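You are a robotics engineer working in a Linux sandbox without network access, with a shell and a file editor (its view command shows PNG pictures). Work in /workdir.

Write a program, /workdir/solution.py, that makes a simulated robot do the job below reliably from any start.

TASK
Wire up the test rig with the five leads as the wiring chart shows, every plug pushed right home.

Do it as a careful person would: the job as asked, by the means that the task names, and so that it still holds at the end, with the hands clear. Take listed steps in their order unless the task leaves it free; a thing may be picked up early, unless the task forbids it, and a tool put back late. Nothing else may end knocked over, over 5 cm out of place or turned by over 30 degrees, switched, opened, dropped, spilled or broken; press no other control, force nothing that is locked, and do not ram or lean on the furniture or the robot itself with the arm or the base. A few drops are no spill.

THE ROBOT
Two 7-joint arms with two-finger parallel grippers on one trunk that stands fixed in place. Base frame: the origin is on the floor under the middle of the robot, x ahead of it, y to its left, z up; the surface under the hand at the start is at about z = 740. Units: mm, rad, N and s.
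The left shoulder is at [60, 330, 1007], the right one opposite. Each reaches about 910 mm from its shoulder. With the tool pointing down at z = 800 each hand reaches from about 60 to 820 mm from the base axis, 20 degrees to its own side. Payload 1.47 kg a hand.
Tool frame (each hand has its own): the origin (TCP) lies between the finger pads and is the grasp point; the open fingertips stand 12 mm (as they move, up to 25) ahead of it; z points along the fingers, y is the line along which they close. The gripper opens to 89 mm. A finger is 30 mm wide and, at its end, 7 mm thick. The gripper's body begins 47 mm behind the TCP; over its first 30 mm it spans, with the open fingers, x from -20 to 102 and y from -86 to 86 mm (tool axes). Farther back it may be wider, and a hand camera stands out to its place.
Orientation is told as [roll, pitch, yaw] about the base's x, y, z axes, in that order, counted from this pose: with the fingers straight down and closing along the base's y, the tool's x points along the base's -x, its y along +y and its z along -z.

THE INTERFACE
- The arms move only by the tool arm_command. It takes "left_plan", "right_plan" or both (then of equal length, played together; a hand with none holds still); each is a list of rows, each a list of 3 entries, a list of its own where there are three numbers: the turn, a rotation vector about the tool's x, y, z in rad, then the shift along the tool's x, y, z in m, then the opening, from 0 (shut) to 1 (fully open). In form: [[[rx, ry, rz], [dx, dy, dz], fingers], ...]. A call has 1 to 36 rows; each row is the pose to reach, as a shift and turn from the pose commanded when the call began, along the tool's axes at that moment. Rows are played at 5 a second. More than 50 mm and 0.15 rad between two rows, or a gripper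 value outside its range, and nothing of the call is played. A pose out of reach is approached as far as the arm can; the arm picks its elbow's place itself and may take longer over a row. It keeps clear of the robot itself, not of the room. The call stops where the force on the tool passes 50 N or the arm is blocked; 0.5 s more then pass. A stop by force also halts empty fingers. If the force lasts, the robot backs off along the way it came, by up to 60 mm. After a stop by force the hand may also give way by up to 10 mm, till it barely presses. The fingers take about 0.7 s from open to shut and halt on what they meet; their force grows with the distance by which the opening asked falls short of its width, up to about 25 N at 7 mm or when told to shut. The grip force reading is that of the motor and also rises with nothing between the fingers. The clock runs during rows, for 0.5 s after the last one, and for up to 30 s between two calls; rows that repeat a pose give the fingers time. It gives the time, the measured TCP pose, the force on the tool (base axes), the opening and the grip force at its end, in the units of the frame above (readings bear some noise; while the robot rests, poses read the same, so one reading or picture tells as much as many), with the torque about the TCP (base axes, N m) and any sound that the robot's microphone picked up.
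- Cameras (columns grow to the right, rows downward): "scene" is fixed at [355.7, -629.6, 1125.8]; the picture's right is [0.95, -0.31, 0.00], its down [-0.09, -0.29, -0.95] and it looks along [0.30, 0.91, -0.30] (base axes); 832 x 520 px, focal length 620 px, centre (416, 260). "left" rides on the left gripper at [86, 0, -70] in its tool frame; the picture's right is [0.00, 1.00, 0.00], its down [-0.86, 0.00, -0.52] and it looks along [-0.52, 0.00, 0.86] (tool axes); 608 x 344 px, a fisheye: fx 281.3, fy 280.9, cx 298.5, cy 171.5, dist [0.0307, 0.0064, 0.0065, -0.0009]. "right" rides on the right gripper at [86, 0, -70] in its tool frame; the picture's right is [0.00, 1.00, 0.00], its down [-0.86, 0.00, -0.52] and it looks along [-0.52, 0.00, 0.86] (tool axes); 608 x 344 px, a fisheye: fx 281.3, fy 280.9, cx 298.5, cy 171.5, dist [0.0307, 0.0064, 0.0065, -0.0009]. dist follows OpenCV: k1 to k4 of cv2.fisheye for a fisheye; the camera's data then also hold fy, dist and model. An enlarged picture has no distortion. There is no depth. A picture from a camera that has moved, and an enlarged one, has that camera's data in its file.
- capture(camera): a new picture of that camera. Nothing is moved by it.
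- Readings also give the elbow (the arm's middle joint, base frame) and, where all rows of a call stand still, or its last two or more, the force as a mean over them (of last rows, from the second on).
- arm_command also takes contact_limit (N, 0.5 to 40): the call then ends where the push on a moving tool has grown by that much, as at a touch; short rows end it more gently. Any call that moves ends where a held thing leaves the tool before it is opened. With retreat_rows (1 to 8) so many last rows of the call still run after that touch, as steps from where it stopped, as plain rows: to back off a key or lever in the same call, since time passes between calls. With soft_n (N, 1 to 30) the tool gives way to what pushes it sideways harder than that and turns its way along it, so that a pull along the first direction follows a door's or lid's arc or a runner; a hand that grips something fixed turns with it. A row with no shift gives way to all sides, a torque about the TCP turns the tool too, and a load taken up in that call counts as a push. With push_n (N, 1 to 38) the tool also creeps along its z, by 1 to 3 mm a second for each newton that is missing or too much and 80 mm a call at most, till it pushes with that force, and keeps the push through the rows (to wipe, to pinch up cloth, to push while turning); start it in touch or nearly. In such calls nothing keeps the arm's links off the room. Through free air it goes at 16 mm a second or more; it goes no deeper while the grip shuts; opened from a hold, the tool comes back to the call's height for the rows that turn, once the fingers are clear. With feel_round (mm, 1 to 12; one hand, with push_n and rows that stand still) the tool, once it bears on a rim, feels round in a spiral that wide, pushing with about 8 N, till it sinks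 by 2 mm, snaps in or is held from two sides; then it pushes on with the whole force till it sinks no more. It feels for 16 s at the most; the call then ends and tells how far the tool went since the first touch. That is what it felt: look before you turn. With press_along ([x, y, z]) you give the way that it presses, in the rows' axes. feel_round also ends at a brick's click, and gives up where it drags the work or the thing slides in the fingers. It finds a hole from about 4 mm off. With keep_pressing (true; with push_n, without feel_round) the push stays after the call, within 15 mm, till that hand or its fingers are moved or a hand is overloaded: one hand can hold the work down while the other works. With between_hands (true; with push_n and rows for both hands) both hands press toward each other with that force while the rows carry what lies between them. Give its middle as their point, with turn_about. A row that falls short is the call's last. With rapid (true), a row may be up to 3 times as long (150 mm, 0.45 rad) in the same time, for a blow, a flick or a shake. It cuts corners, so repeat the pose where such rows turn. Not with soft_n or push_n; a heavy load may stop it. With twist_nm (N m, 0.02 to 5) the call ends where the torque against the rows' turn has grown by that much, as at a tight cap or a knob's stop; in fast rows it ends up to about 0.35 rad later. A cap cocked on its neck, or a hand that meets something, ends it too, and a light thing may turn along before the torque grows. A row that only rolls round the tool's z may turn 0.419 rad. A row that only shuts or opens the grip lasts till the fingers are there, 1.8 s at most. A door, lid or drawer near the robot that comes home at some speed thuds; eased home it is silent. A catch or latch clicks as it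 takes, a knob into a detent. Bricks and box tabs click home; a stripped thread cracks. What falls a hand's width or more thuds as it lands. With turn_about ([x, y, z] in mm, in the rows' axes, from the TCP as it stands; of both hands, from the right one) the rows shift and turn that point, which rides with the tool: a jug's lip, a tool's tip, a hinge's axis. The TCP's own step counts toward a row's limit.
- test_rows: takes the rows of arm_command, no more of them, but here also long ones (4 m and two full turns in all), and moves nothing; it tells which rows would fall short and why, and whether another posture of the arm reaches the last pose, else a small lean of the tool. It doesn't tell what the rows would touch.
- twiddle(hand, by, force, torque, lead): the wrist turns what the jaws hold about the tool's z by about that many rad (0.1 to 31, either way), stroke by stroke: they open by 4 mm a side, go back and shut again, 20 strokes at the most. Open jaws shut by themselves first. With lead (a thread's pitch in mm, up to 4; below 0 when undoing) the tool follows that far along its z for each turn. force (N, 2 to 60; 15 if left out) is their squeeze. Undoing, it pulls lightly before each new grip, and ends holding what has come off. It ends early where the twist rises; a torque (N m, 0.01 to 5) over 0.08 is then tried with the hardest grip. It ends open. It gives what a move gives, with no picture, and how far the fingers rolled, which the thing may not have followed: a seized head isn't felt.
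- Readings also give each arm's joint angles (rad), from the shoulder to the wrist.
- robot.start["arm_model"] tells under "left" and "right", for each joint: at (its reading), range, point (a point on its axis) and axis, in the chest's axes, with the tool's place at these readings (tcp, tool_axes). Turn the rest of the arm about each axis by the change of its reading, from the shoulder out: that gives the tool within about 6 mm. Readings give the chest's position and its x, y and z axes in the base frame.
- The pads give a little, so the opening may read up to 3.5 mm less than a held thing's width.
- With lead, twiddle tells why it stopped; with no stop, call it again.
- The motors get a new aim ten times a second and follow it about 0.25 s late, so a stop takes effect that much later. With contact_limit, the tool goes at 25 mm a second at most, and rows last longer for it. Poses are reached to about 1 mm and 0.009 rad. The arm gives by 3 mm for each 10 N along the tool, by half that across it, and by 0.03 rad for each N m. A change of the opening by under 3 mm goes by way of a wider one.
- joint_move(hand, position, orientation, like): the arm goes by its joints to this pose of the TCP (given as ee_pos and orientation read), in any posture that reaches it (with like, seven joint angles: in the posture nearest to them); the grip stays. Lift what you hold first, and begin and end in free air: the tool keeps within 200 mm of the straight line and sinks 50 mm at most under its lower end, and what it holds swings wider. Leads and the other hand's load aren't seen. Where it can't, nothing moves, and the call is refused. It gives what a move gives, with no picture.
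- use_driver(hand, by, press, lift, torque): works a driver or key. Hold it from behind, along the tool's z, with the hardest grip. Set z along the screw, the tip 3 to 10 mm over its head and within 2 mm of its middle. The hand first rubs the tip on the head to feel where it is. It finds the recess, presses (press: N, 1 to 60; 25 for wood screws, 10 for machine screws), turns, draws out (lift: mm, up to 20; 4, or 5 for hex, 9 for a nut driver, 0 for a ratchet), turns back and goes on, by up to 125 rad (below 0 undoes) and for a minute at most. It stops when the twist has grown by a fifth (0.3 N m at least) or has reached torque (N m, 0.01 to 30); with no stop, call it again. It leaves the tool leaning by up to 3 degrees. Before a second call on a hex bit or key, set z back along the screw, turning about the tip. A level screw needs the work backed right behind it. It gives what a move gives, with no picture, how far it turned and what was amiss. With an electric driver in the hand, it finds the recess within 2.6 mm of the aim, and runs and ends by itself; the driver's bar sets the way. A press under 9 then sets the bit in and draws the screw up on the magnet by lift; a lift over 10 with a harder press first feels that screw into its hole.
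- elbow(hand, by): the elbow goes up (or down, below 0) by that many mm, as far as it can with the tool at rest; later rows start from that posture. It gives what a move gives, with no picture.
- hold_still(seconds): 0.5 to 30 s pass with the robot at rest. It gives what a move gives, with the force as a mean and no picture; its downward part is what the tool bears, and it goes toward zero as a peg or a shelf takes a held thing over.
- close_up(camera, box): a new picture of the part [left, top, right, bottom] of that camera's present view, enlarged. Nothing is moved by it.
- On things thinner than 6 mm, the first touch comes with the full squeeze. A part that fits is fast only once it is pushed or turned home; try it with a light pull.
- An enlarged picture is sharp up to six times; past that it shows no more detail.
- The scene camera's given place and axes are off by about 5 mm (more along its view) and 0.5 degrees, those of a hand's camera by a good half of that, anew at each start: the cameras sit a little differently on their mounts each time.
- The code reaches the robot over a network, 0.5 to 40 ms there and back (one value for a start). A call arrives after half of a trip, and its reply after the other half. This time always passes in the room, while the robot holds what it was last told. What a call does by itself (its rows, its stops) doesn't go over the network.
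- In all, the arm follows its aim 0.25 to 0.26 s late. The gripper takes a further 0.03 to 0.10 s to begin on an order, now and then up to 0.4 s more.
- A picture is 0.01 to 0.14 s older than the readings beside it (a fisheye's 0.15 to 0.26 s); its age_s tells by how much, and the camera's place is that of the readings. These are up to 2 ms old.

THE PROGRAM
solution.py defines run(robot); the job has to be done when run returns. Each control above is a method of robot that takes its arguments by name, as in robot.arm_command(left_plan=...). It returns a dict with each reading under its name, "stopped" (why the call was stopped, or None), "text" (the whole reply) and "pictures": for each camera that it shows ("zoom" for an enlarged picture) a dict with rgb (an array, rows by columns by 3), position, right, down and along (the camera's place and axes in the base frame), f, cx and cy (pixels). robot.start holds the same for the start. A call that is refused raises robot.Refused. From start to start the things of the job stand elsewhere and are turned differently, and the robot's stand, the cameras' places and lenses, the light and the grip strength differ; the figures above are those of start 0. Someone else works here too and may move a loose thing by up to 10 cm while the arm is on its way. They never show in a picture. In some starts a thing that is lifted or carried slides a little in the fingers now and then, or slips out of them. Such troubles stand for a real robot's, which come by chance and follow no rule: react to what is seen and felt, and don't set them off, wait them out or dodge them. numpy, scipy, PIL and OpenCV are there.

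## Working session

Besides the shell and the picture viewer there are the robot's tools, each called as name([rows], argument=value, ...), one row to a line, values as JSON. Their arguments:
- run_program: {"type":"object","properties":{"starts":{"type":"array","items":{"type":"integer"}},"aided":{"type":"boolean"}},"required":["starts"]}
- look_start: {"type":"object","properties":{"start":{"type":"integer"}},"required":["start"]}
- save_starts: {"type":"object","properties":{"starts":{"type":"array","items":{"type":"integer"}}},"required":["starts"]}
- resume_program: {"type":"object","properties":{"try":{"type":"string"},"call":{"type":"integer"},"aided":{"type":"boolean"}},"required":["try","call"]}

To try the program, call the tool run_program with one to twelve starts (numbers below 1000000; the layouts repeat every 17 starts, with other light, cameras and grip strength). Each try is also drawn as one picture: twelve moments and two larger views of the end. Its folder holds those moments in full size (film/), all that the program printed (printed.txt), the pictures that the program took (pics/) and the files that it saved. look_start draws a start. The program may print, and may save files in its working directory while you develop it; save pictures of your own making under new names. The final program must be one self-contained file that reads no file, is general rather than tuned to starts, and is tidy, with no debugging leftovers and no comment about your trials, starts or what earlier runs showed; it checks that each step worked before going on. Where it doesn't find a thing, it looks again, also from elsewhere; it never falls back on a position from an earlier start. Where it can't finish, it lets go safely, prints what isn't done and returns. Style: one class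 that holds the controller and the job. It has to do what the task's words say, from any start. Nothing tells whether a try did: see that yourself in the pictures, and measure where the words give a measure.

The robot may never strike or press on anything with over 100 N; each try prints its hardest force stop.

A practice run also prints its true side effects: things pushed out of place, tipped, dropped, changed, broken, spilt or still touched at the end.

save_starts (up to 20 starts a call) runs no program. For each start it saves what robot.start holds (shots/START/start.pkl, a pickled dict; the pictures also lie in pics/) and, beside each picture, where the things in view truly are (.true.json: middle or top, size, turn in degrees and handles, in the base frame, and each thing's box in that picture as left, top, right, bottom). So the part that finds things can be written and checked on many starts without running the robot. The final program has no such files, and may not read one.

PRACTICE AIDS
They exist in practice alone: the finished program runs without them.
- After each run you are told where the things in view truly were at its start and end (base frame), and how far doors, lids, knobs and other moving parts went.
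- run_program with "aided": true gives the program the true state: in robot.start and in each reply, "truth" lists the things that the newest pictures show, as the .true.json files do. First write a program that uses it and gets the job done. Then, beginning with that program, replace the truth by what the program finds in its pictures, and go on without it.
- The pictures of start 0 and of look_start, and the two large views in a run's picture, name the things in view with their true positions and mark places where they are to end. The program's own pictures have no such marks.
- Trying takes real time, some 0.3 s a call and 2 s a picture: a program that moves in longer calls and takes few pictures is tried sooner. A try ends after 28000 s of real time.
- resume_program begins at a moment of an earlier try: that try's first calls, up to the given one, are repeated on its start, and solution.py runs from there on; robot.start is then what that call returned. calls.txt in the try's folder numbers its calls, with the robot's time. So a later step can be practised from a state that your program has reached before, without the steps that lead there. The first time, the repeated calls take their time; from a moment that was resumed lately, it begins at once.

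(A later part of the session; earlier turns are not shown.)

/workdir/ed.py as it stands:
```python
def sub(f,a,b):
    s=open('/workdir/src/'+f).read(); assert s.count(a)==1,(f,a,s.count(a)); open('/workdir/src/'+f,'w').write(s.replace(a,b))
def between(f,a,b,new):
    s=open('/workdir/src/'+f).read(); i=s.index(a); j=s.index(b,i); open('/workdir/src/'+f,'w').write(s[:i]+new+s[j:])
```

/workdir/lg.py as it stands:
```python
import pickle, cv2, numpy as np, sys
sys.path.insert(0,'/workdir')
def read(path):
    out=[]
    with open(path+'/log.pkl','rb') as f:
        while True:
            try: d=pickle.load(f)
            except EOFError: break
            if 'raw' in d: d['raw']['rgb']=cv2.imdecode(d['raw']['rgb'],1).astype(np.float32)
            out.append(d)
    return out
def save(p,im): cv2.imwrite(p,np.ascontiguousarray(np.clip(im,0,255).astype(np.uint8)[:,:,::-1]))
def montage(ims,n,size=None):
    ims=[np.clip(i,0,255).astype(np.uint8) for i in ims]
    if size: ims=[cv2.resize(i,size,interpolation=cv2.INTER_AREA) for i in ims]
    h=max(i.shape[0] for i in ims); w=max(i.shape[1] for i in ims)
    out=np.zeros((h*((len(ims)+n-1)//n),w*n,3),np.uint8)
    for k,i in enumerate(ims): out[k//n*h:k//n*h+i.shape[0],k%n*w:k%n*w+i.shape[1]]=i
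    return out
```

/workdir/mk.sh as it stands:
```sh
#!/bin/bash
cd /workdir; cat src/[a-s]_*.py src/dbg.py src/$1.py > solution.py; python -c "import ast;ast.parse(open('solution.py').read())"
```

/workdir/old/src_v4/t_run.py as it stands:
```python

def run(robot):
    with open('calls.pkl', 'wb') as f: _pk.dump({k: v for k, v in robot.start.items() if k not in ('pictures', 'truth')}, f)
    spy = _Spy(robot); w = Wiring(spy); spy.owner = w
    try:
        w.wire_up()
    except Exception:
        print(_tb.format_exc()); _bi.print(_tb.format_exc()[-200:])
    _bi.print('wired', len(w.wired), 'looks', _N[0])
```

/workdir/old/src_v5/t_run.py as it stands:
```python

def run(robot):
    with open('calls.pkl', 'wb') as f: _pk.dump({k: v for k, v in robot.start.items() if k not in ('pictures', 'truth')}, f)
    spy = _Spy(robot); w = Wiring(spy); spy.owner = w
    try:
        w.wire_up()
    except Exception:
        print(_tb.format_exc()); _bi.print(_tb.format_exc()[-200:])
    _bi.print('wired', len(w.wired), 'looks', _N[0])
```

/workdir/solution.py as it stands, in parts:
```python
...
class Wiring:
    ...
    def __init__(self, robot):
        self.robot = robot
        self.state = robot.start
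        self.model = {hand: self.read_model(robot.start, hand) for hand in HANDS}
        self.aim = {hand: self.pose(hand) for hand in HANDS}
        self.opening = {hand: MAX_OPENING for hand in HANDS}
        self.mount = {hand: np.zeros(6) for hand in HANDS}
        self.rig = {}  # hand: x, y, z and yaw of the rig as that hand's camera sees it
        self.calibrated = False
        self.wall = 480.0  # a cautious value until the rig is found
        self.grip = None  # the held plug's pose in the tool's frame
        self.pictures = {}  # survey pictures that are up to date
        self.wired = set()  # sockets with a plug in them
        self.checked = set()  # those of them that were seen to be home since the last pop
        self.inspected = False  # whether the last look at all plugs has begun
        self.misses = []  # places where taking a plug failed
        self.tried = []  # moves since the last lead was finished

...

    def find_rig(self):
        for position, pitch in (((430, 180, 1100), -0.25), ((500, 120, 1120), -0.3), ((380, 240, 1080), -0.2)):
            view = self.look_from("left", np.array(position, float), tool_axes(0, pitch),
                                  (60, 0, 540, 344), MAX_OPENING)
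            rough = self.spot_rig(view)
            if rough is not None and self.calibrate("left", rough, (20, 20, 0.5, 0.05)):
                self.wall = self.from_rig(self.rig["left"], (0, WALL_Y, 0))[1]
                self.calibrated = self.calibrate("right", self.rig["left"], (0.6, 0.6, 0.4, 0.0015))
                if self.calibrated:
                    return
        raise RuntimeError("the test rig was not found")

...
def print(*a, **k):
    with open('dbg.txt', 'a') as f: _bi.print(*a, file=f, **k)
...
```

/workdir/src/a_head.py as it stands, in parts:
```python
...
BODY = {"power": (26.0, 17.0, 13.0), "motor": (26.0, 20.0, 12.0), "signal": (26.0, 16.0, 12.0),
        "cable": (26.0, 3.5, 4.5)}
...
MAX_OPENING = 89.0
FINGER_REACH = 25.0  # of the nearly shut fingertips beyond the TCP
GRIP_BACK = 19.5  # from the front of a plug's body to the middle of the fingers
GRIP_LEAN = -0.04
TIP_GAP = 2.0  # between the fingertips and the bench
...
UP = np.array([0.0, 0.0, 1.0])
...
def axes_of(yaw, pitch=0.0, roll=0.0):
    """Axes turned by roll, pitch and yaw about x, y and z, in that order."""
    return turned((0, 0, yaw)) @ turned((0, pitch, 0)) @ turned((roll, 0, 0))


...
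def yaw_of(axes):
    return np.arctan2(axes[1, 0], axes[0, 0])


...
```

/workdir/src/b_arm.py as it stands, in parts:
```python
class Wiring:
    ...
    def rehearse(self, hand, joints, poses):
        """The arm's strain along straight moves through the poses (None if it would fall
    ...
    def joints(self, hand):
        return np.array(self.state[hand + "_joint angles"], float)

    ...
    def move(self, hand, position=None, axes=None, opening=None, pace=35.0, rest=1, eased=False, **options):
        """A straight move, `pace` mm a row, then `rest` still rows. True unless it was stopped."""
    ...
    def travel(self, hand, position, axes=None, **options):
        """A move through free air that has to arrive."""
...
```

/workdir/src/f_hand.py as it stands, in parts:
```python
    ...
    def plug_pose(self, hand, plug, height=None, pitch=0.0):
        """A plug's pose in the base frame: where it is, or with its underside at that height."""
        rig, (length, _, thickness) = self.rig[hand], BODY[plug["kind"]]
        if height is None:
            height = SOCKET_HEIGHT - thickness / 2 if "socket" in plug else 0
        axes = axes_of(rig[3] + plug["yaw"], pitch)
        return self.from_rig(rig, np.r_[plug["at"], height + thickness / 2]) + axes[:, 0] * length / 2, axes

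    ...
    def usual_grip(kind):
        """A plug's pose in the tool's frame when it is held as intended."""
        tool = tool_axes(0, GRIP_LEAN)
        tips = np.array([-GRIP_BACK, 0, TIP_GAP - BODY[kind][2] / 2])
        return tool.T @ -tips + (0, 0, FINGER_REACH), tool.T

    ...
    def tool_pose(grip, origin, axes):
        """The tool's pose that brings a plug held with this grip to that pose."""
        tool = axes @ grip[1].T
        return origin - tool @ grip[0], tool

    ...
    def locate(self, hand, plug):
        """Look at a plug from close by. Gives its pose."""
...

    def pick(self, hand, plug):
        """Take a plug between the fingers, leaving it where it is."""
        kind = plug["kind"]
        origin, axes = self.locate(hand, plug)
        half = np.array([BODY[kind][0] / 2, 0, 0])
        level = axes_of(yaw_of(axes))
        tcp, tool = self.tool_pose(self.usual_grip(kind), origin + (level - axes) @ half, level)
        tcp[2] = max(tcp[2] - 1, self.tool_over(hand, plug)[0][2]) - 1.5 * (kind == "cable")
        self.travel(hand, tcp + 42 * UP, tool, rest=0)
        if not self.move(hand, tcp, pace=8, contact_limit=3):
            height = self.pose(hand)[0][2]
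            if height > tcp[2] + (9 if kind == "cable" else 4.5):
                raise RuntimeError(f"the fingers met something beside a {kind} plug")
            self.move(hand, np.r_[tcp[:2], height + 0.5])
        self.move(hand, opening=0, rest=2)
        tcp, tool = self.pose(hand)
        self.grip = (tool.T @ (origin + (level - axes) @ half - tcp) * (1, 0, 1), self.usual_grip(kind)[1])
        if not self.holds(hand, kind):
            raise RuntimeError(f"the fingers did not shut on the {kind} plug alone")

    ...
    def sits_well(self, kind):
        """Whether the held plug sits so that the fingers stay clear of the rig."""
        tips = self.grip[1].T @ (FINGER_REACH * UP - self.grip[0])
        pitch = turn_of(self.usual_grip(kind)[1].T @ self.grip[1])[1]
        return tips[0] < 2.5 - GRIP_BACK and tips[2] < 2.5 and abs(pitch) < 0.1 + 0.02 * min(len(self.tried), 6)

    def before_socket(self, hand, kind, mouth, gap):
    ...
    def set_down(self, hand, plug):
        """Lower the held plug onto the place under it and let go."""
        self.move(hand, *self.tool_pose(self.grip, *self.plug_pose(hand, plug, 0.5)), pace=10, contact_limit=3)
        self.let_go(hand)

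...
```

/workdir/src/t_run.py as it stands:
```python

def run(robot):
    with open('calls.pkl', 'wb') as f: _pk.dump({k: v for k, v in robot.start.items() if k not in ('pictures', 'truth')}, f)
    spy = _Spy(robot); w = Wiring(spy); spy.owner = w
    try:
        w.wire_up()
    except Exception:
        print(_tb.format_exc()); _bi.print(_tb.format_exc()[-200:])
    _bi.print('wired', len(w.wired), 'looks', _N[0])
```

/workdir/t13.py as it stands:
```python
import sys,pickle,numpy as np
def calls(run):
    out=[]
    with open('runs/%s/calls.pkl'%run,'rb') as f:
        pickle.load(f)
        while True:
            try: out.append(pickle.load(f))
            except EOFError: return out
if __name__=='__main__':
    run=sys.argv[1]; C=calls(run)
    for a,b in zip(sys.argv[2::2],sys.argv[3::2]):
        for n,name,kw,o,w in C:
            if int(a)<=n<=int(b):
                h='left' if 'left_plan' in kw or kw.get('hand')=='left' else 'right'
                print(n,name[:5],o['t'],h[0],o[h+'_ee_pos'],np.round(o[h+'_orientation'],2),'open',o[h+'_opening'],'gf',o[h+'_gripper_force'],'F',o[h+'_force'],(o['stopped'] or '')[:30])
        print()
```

View /workdir/tmp/mo1.png

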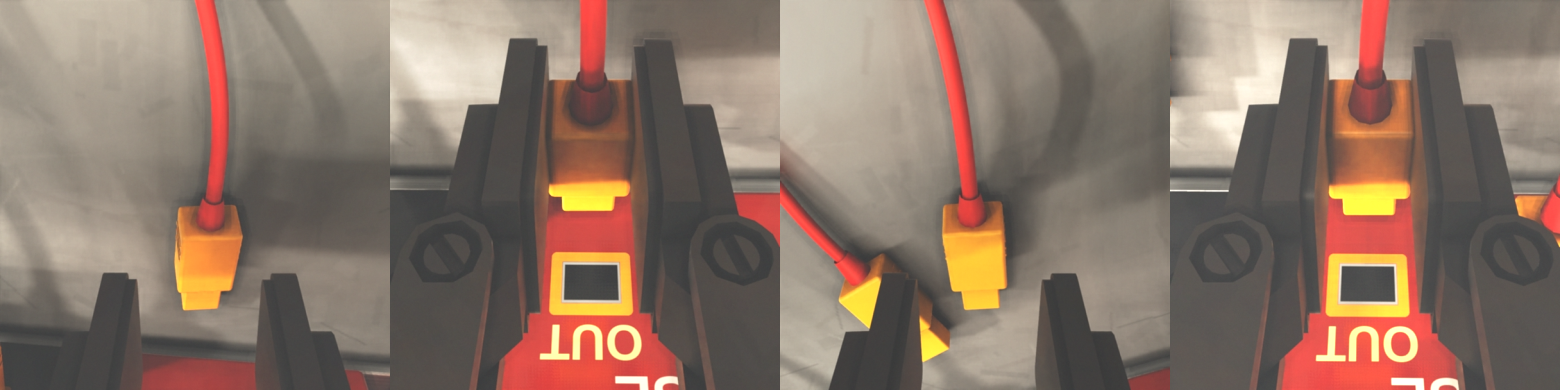

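View /workdir/tmp/mo.png

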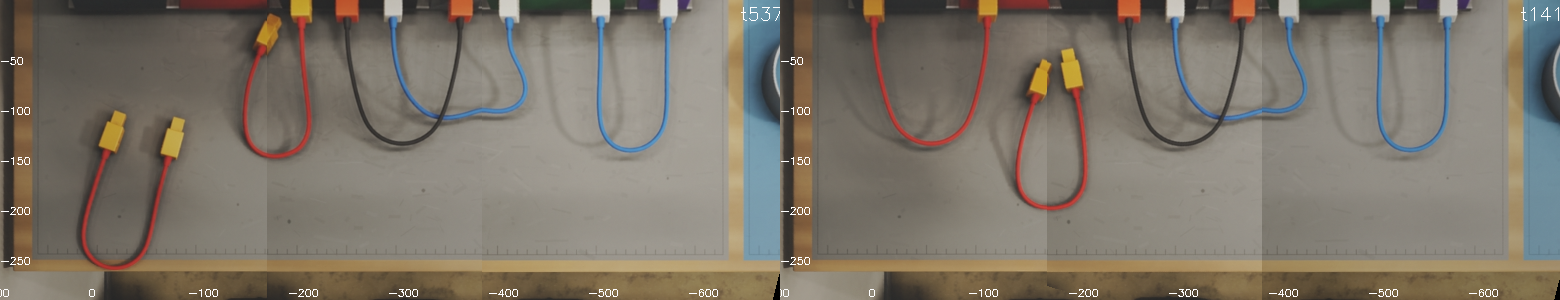

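```bash
cd /workdir; python - <<'E'
from ed import *
between('f_hand.py','    def pick(self','        self.travel(hand, tcp + 42','''    def off_bench(self, hand, tcp, tool):
        """The tool's pose, raised as far as it takes to keep the fingertips off the bench."""
        lowest = tcp[2] + FINGER_REACH * tool[2, 2] - FINGER_WIDTH / 2 * (abs(tool[2, 0]) - abs(GRIP_LEAN))
        return tcp + max(self.rig[hand][2] + TIP_GAP - lowest, 0) * UP, tool

    def pick(self, hand, plug):
        """Take a plug between the fingers, leaving it where it is. If it lies tilted, so is the
        hand, as far as the arm can."""
        kind = plug["kind"]
        origin, axes = self.locate(hand, plug)
        half, tilt = np.array([BODY[kind][0] / 2, 0, 0]), np.clip(-axes[2, 0], -0.25, 0.25)
        for pitch in (tilt, tilt / 2, 0) if abs(tilt) > 0.08 else (0,):
            upright = axes_of(yaw_of(axes), pitch)
            front = origin + (upright - axes) @ half
            tcp, tool = self.off_bench(hand, *self.tool_pose(self.usual_grip(kind), front - UP, upright))
            tcp[2] -= 1.5 * (kind == "cable")
            if self.rehearse(hand, self.joints(hand), [(tcp + 42 * UP, tool), (tcp, tool)])[0] is not None:
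                break
''')
sub('f_hand.py','(origin + (level - axes) @ half - tcp)','(front - tcp)')
sub('f_hand.py','''        return tips[0] < 2.5 - GRIP_BACK and tips[2] < 2.5 and abs(pitch) < 0.1 + 0.02 * min(len(self.tried), 6)
''','''        leeway = 1 + 0.2 * min(len(self.tried), 6)
        return tips[0] < 2.5 - GRIP_BACK and tips[2] < 2.5 and -0.1 * leeway < pitch < 0.15 * leeway
''')
sub('f_hand.py','''        self.move(hand, *self.tool_pose(self.grip, *self.plug_pose(hand, plug, 0.5)), pace=10, contact_limit=3)
''','''        pose = self.tool_pose(self.grip, *self.plug_pose(hand, plug, 0.5))
        self.move(hand, *self.off_bench(hand, *pose), pace=10, contact_limit=3)
''')
sub('a_head.py','FINGER_REACH = 25.0','FINGER_WIDTH = 30.0\nFINGER_REACH = 25.0')
E
cat src/t_e4.py; grep -n '^t \|MOVE\|look 8[0-2]\|look 7[89]' runs/028_start305/dbg.txt | sed -n 17,30p | cut -c1-120; sed -n 394,410p runs/028_start305/calls.txt | tr '\n' ';'
```

```text
def run(robot):
    w = Wiring(robot); hand = 'left'
    w.rig['left'] = w.rig['right'] = np.array([599.6463239504767, 410.0457244933646, 739.9201429599401, 0.0006927660773576536]); w.wall = w.rig['left'][1] + 92
    w.opening[hand] = 0; w.grip = w.usual_grip('power')
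    robot.capture(camera='scene')
    def fol():
        held = w.held_pose(hand)[0]
        c = [t for t in w.state['truth'] if 'yellow' in t['name'] and t['centre'][1] > 285]
        c.sort(key=lambda t: np.linalg.norm(np.array(t['centre']) - held))
        return w.to_rig(w.rig[hand], c[-1]['centre']).round().astype(int).tolist() + [int(c[-1]['yaw'] + 90)] if len(c) > 1 else None
    def watch(tag, n):
        out = []
        for i in range(n):
            robot.close_up(camera='scene', box=[200, 0, 720, 520]) if i == 0 else None
            w.state = robot.hold_still(seconds=0.5); out.append(fol())
        _bi.print(tag, str(out).replace(' ', ''))
        return out[-1]
    def go(x, y, h, p, **k): w.carry_over(hand, plug_at('power', (x, y)), h, p, **k)
    go(-142, -97, 28, 0, pace=22, rest=0)
    go(-101, -60, 245, -0.3, pace=22, rest=0, eased=True)
    go(-101, -60, 330, -0.3, pace=22, rest=0, eased=True); watch('up', 14)
    go(-33, -104, 330, -0.3, pace=22, rest=0, eased=True); watch('over', 14)
    go(-33, -104, 245, -0.3, pace=22, rest=0, eased=True); watch('touch', 2)
    go(-48, -104, 70, 0, pace=22, rest=0); f = watch('land', 1)
    for x, h in ((-33, 245), (-33, 245), (-60, 245), (-60, 245), (-60, 225), (-60, 225), (-85, 245), (-85, 245)):
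        go(np.clip(f[0] + 60, -130, -45), f[1] - 25, 245, -0.3, pace=22, rest=0, eased=True)
        go(x, -104, 320, -0.3, pace=15, rest=15, eased=True); watch('over', 2)
        go(x, -104, h, -0.3, pace=12, rest=0, eased=True); watch('touch', 1)
        go(x - 15, -104, 70, 0, pace=22, rest=0); watch('land', 1)
        go(-25, -104, 34, 0, pace=22, rest=0); f = watch('   plug %d %d' % (x, h), 1)
76:t 537.0 p(-31,-163,-31)(W) p(-128,-12,-19)(-135,-72,-15)
77:  plan 2.5 MOVE left power [ -31. -164.] -> FUSE OUT None expect [ -13. -208.] 
98:t 663.9 p(-47,-143,5)(W) p(-128,-12,-19)(-135,-72,-15)
99:  plan 0.6 MOVE left power [ -47. -143.] -> FUSE OUT None expect [ -13. -208.] 
118:   [look 78 hover call 394 ]
120:t 788.9 p(-50,-143,6)(W) p(-128,-12,-19)(-135,-72,-15)
121:  plan 3.5 MOVE left power [ -51. -143.] -> FUSE OUT None expect [ -13. -208.] 
122:   [look 82 hover call 409 ]
142:t 914.0 p(-50,-142,7)(W) p(-128,-12,-19)(-135,-72,-15)
143:  plan 6.6 MOVE left power [ -51. -143.] -> FUSE OUT None expect [ -13. -208.] 
164:t 1037.5 p(-52,-142,6)(W) p(-128,-12,-19)(-135,-72,-15)
165:  plan 8.5 MOVE left power [ -13. -208.] -> POWER 0.0 expect [ -40. -138.] 
188:t 1133.8 p(-39,-146,-5)(W) p(-128,-12,-19)(-135,-72,-15)
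189:  plan 10.1 MOVE left power [ -13. -208.] -> POWER -16.0 expect [ -40. -154.] 
394 763.5 s close_up;395 764.5 s arm_command;396 767.2 s arm_command;397 769.8 s arm_command;398 769.8 s close_up;399 775.6 s arm_command;400 775.6 s close_up;401 778.3 s arm_command;402 785.3 s joint_move;403 788.9 s arm_command;404 788.9 s close_up;405 792.9 s arm_command;406 800.2 s joint_move;407 802.1 s arm_command;408 804.2 s arm_command;409 804.3 s close_up;410 805.4 s arm_command;
```

```bash
cd /workdir; cat > res.py <<'E'
"""res.py RUN CALL : build solution.py that resumes with the state known at that call"""
import sys,os
from lg import *
run,call=sys.argv[1],int(sys.argv[2]); log=read('runs/'+run); rig={};mount={}
for d in log:
    if 'calibrate' not in d['tag'] and 'find_rig' not in d['tag']: rig[d['hand']]=d['rig'].tolist(); mount[d['hand']]=d['mount'].tolist()
for h in ('left','right'):
    if h not in rig:
        d=[d for d in log if d['hand']==h][-1]; rig[h]=d['rig'].tolist(); mount[h]=d['mount'].tolist()
wired=[d for d in log if d['call']>=call][0]['wired']
s=open('src/t_run.py').read().replace("    try:\n",f"""    w.rig={{h:np.array(v) for h,v in {rig}.items()}}; w.mount={{h:np.array(v) for h,v in {mount}.items()}}
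    w.calibrated=True; w.wall=w.rig['left'][1]+92; w.wired=set({list(wired)}); w.checked=set(w.wired)
    try:
""",1)
open('src/t_res.py','w').write(s); os.system('./mk.sh t_res'); print(wired)
E
python res.py 028_start305 266; sed -n 262,275p runs/028_start305/calls.txt | tr '\n' ';'
```

```text
{'POWER', 'RADIO OUT', 'MOTOR IN', 'SPEED', 'AUX 2', 'MOTOR', 'DATA'}
262 515.2 s arm_command;263 518.6 s arm_command;264 518.6 s close_up;265 524.0 s arm_command;266 524.1 s close_up;267 526.6 s arm_command;268 533.5 s joint_move;269 537.0 s arm_command;270 537.0 s close_up;271 540.8 s arm_command;272 548.0 s joint_move;273 549.9 s arm_command;274 552.0 s arm_command;275 552.1 s close_up;
```

resume_program(try="028_start305", call=265, aided=true)

```text
start 305: the program ran to its end; ended at 730 s after 125 calls; force stops 0; side effects: none; picture: runs/029_start305/film.png
truly, at the start (base frame, mm): red power lead middle [445.0, 391.0, 743.0]; yellow power plug middle [539.0, 399.0, 746.0], turned -105.0 degrees; yellow power plug middle [522.0, 337.0, 746.0], turned -105.0 degrees; red power lead middle [399.0, 69.0, 743.0]; yellow power plug middle [476.0, 123.0, 747.0], turned -75.0 degrees; yellow power plug middle [492.0, 60.0, 747.0], turned -74.0 degrees; black motor lead middle [437.0, 240.0, 743.0]; orange motor plug middle [520.0, 280.0, 746.0], turned -84.0 degrees; orange motor plug middle [526.0, 217.0, 746.0], turned -84.0 degrees; blue signal lead middle [462.0, 133.0, 743.0]; white signal plug middle [541.0, 172.0, 746.0], turned -92.0 degrees; white signal plug middle [539.0, 108.0, 746.0], turned -92.0 degrees; blue signal lead middle [441.0, 10.0, 744.0]; white signal plug middle [532.0, 2.0, 746.0], turned -116.0 degrees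; white signal plug middle [505.0, -56.0, 746.0], turned -115.0 degrees
truly, at the end (base frame, mm): red power lead middle [558.0, 359.0, 764.0]; yellow power plug middle [644.0, 411.0, 774.0], turned -90.0 degrees; yellow power plug middle [644.0, 307.0, 774.0], turned -90.0 degrees; red power lead middle [558.0, 233.0, 758.0]; yellow power plug middle [643.0, 265.0, 774.0], turned -90.0 degrees; yellow power plug middle [643.0, 203.0, 774.0], turned -90.0 degrees; black motor lead middle [558.0, 109.0, 765.0]; orange motor plug middle [641.0, 161.0, 774.0], turned -90.0 degrees; orange motor plug middle [641.0, 57.0, 774.0], turned -90.0 degrees; blue signal lead middle [567.0, 48.0, 763.0]; white signal plug middle [642.0, 119.0, 774.0], turned -90.0 degrees; white signal plug middle [642.0, -5.0, 774.0], turned -90.0 degrees; blue signal lead middle [555.0, -120.0, 770.0]; white signal plug middle [641.0, -89.0, 775.0], turned -90.0 degrees; white signal plug middle [642.0, -151.0, 774.0], turned -90.0 degrees; drone camera middle [465.0, -460.0, 751.0], turned -180.0 degrees
wired 10 looks 25
```

```bash
cd /workdir; head -14 runs/029_start305/dbg.txt | cut -c1-170; python - <<'E'
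import glob,re,numpy as np
# stats of the grip fits and socket checks over the last runs
G=[];K=[]
for f in glob.glob('runs/02[78]*/dbg.txt'):
    for l in open(f):
        if l.startswith('   grip'): G.append([float(x) for x in re.findall(r'-?\d+\.?\d*',l)])
        if l.startswith('   socket'): K.append([float(x) for x in re.findall(r'-?\d+\.?\d*',l[l.index('['):])])
np.set_printoptions(precision=2,suppress=True)
print(np.percentile(G,[0,1,10,50,90,99,100],axis=0)); print(np.percentile(K,[0,1,10,50,90,99,100],axis=0))
E
grep -h 'mouth' runs/02[78]*/dbg.txt | wc -l; grep -h '   home' runs/02[78]*/dbg.txt | grep -v True | head
```

```text
t 544.6 p(-31,-163,-31)(W) p(-128,-12,-19)(-134,-72,-15)
  plan 2.5 MOVE left power [ -31. -164.] -> FUSE OUT None expect [ -13. -208.] 
   [look 3 hover call 13 ]
   locate 0.78 0.98 6.798072408270514 [-0.02  0.23  0.12]
      > 564.8 15 arm_command ['stopped in row 7 (left hand): the force on the tool changed by as much as was asked; the c']
   [look 4 see_grip call 22 ]
   grip power [ 0.66 -0.59 -0.02] [-0.64 -1.54 -0.06] 1.0
   enter [-0.    0.18  0.36] [ 3.55 -0.03 -0.18]
      > 577.9 25 arm_command ['heard: snap']
   home [ 0.21 -0.12 -0.41] [-13.9  -0.8   4.6] True
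   [look 5 hover call 30 ]
   socket FUSE OUT [ 0.21 -0.39  0.04] 1.0
t 593.8 p(-128,-12,-19)(-135,-72,-15)
  plan 0.5 MOVE left power [-129.  -12.] -> 12 V None expect [ -98. -103.] 
[[ -3.08  -1.61  -5.11  -2.36 -31.71  -1.24   0.86]
 [ -1.03  -1.52  -3.6   -1.97  -6.57  -0.83   0.88]
 [ -0.47  -0.76  -0.32  -0.94  -0.72  -0.49   0.93]
 [ -0.01  -0.08   0.17   0.01   0.5   -0.03   0.98]
 [  0.51   0.6    0.48   0.8    1.56   0.41   1.  ]
 [  1.39   0.9    0.8    2.1   25.3    0.75   1.  ]
 [  4.34   1.02   1.08   3.13  29.96   0.86   1.  ]]
[[-1.52 -1.42 -0.05  0.77]
 [-0.96 -1.05 -0.02  0.86]
 [-0.54 -0.56  0.02  0.94]
 [-0.17 -0.06  0.04  0.99]
 [ 0.21  0.28  0.08  1.  ]
 [ 0.57  0.46  0.11  1.  ]
 [ 0.77  0.75  0.13  1.  ]]
0
```

```bash
cd /workdir; python t13.py 029_start305 12 19 | cut -c1-170
```

```text
12 arm_c 560.6 l [611.9, 249.7, 814.9] [ 0.   -0.04 -0.54] open 26.6 gf 0.0 F [-0.5, 0.2, 0.1] 
14 arm_c 562.2 l [615.3, 246.4, 812.6] [ 0.    0.18 -0.42] open 26.6 gf 0.2 F [-0.3, -0.8, -0.2] 
15 arm_c 564.8 l [615.9, 245.9, 770.5] [ 0.    0.18 -0.42] open 26.6 gf 0.0 F [-0.5, 0.5, -0.9] stopped in row 7 (left hand): 
16 arm_c 565.7 l [616.1, 245.8, 770.8] [ 0.    0.18 -0.42] open 26.6 gf 0.1 F [1.0, 0.0, 0.8] 
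17 arm_c 567.0 l [616.1, 245.8, 770.7] [ 0.    0.18 -0.42] open 17.3 gf 21.9 F [0.6, 0.3, 0.3] 
18 arm_c 568.2 l [595.1, 249.4, 770.9] [ 0.   -0.04 -0.54] open 17.3 gf 22.4 F [0.0, -0.4, -0.9] 
19 arm_c 569.3 l [594.7, 250.2, 836.4] [ 0.   -0.04 -0.54] open 17.3 gf 21.8 F [0.3, -0.6, -1.1] 
```

```bash
cd /workdir; ./mk.sh t_run; cp -r src old/src_v6
```

```text
(no output)
```

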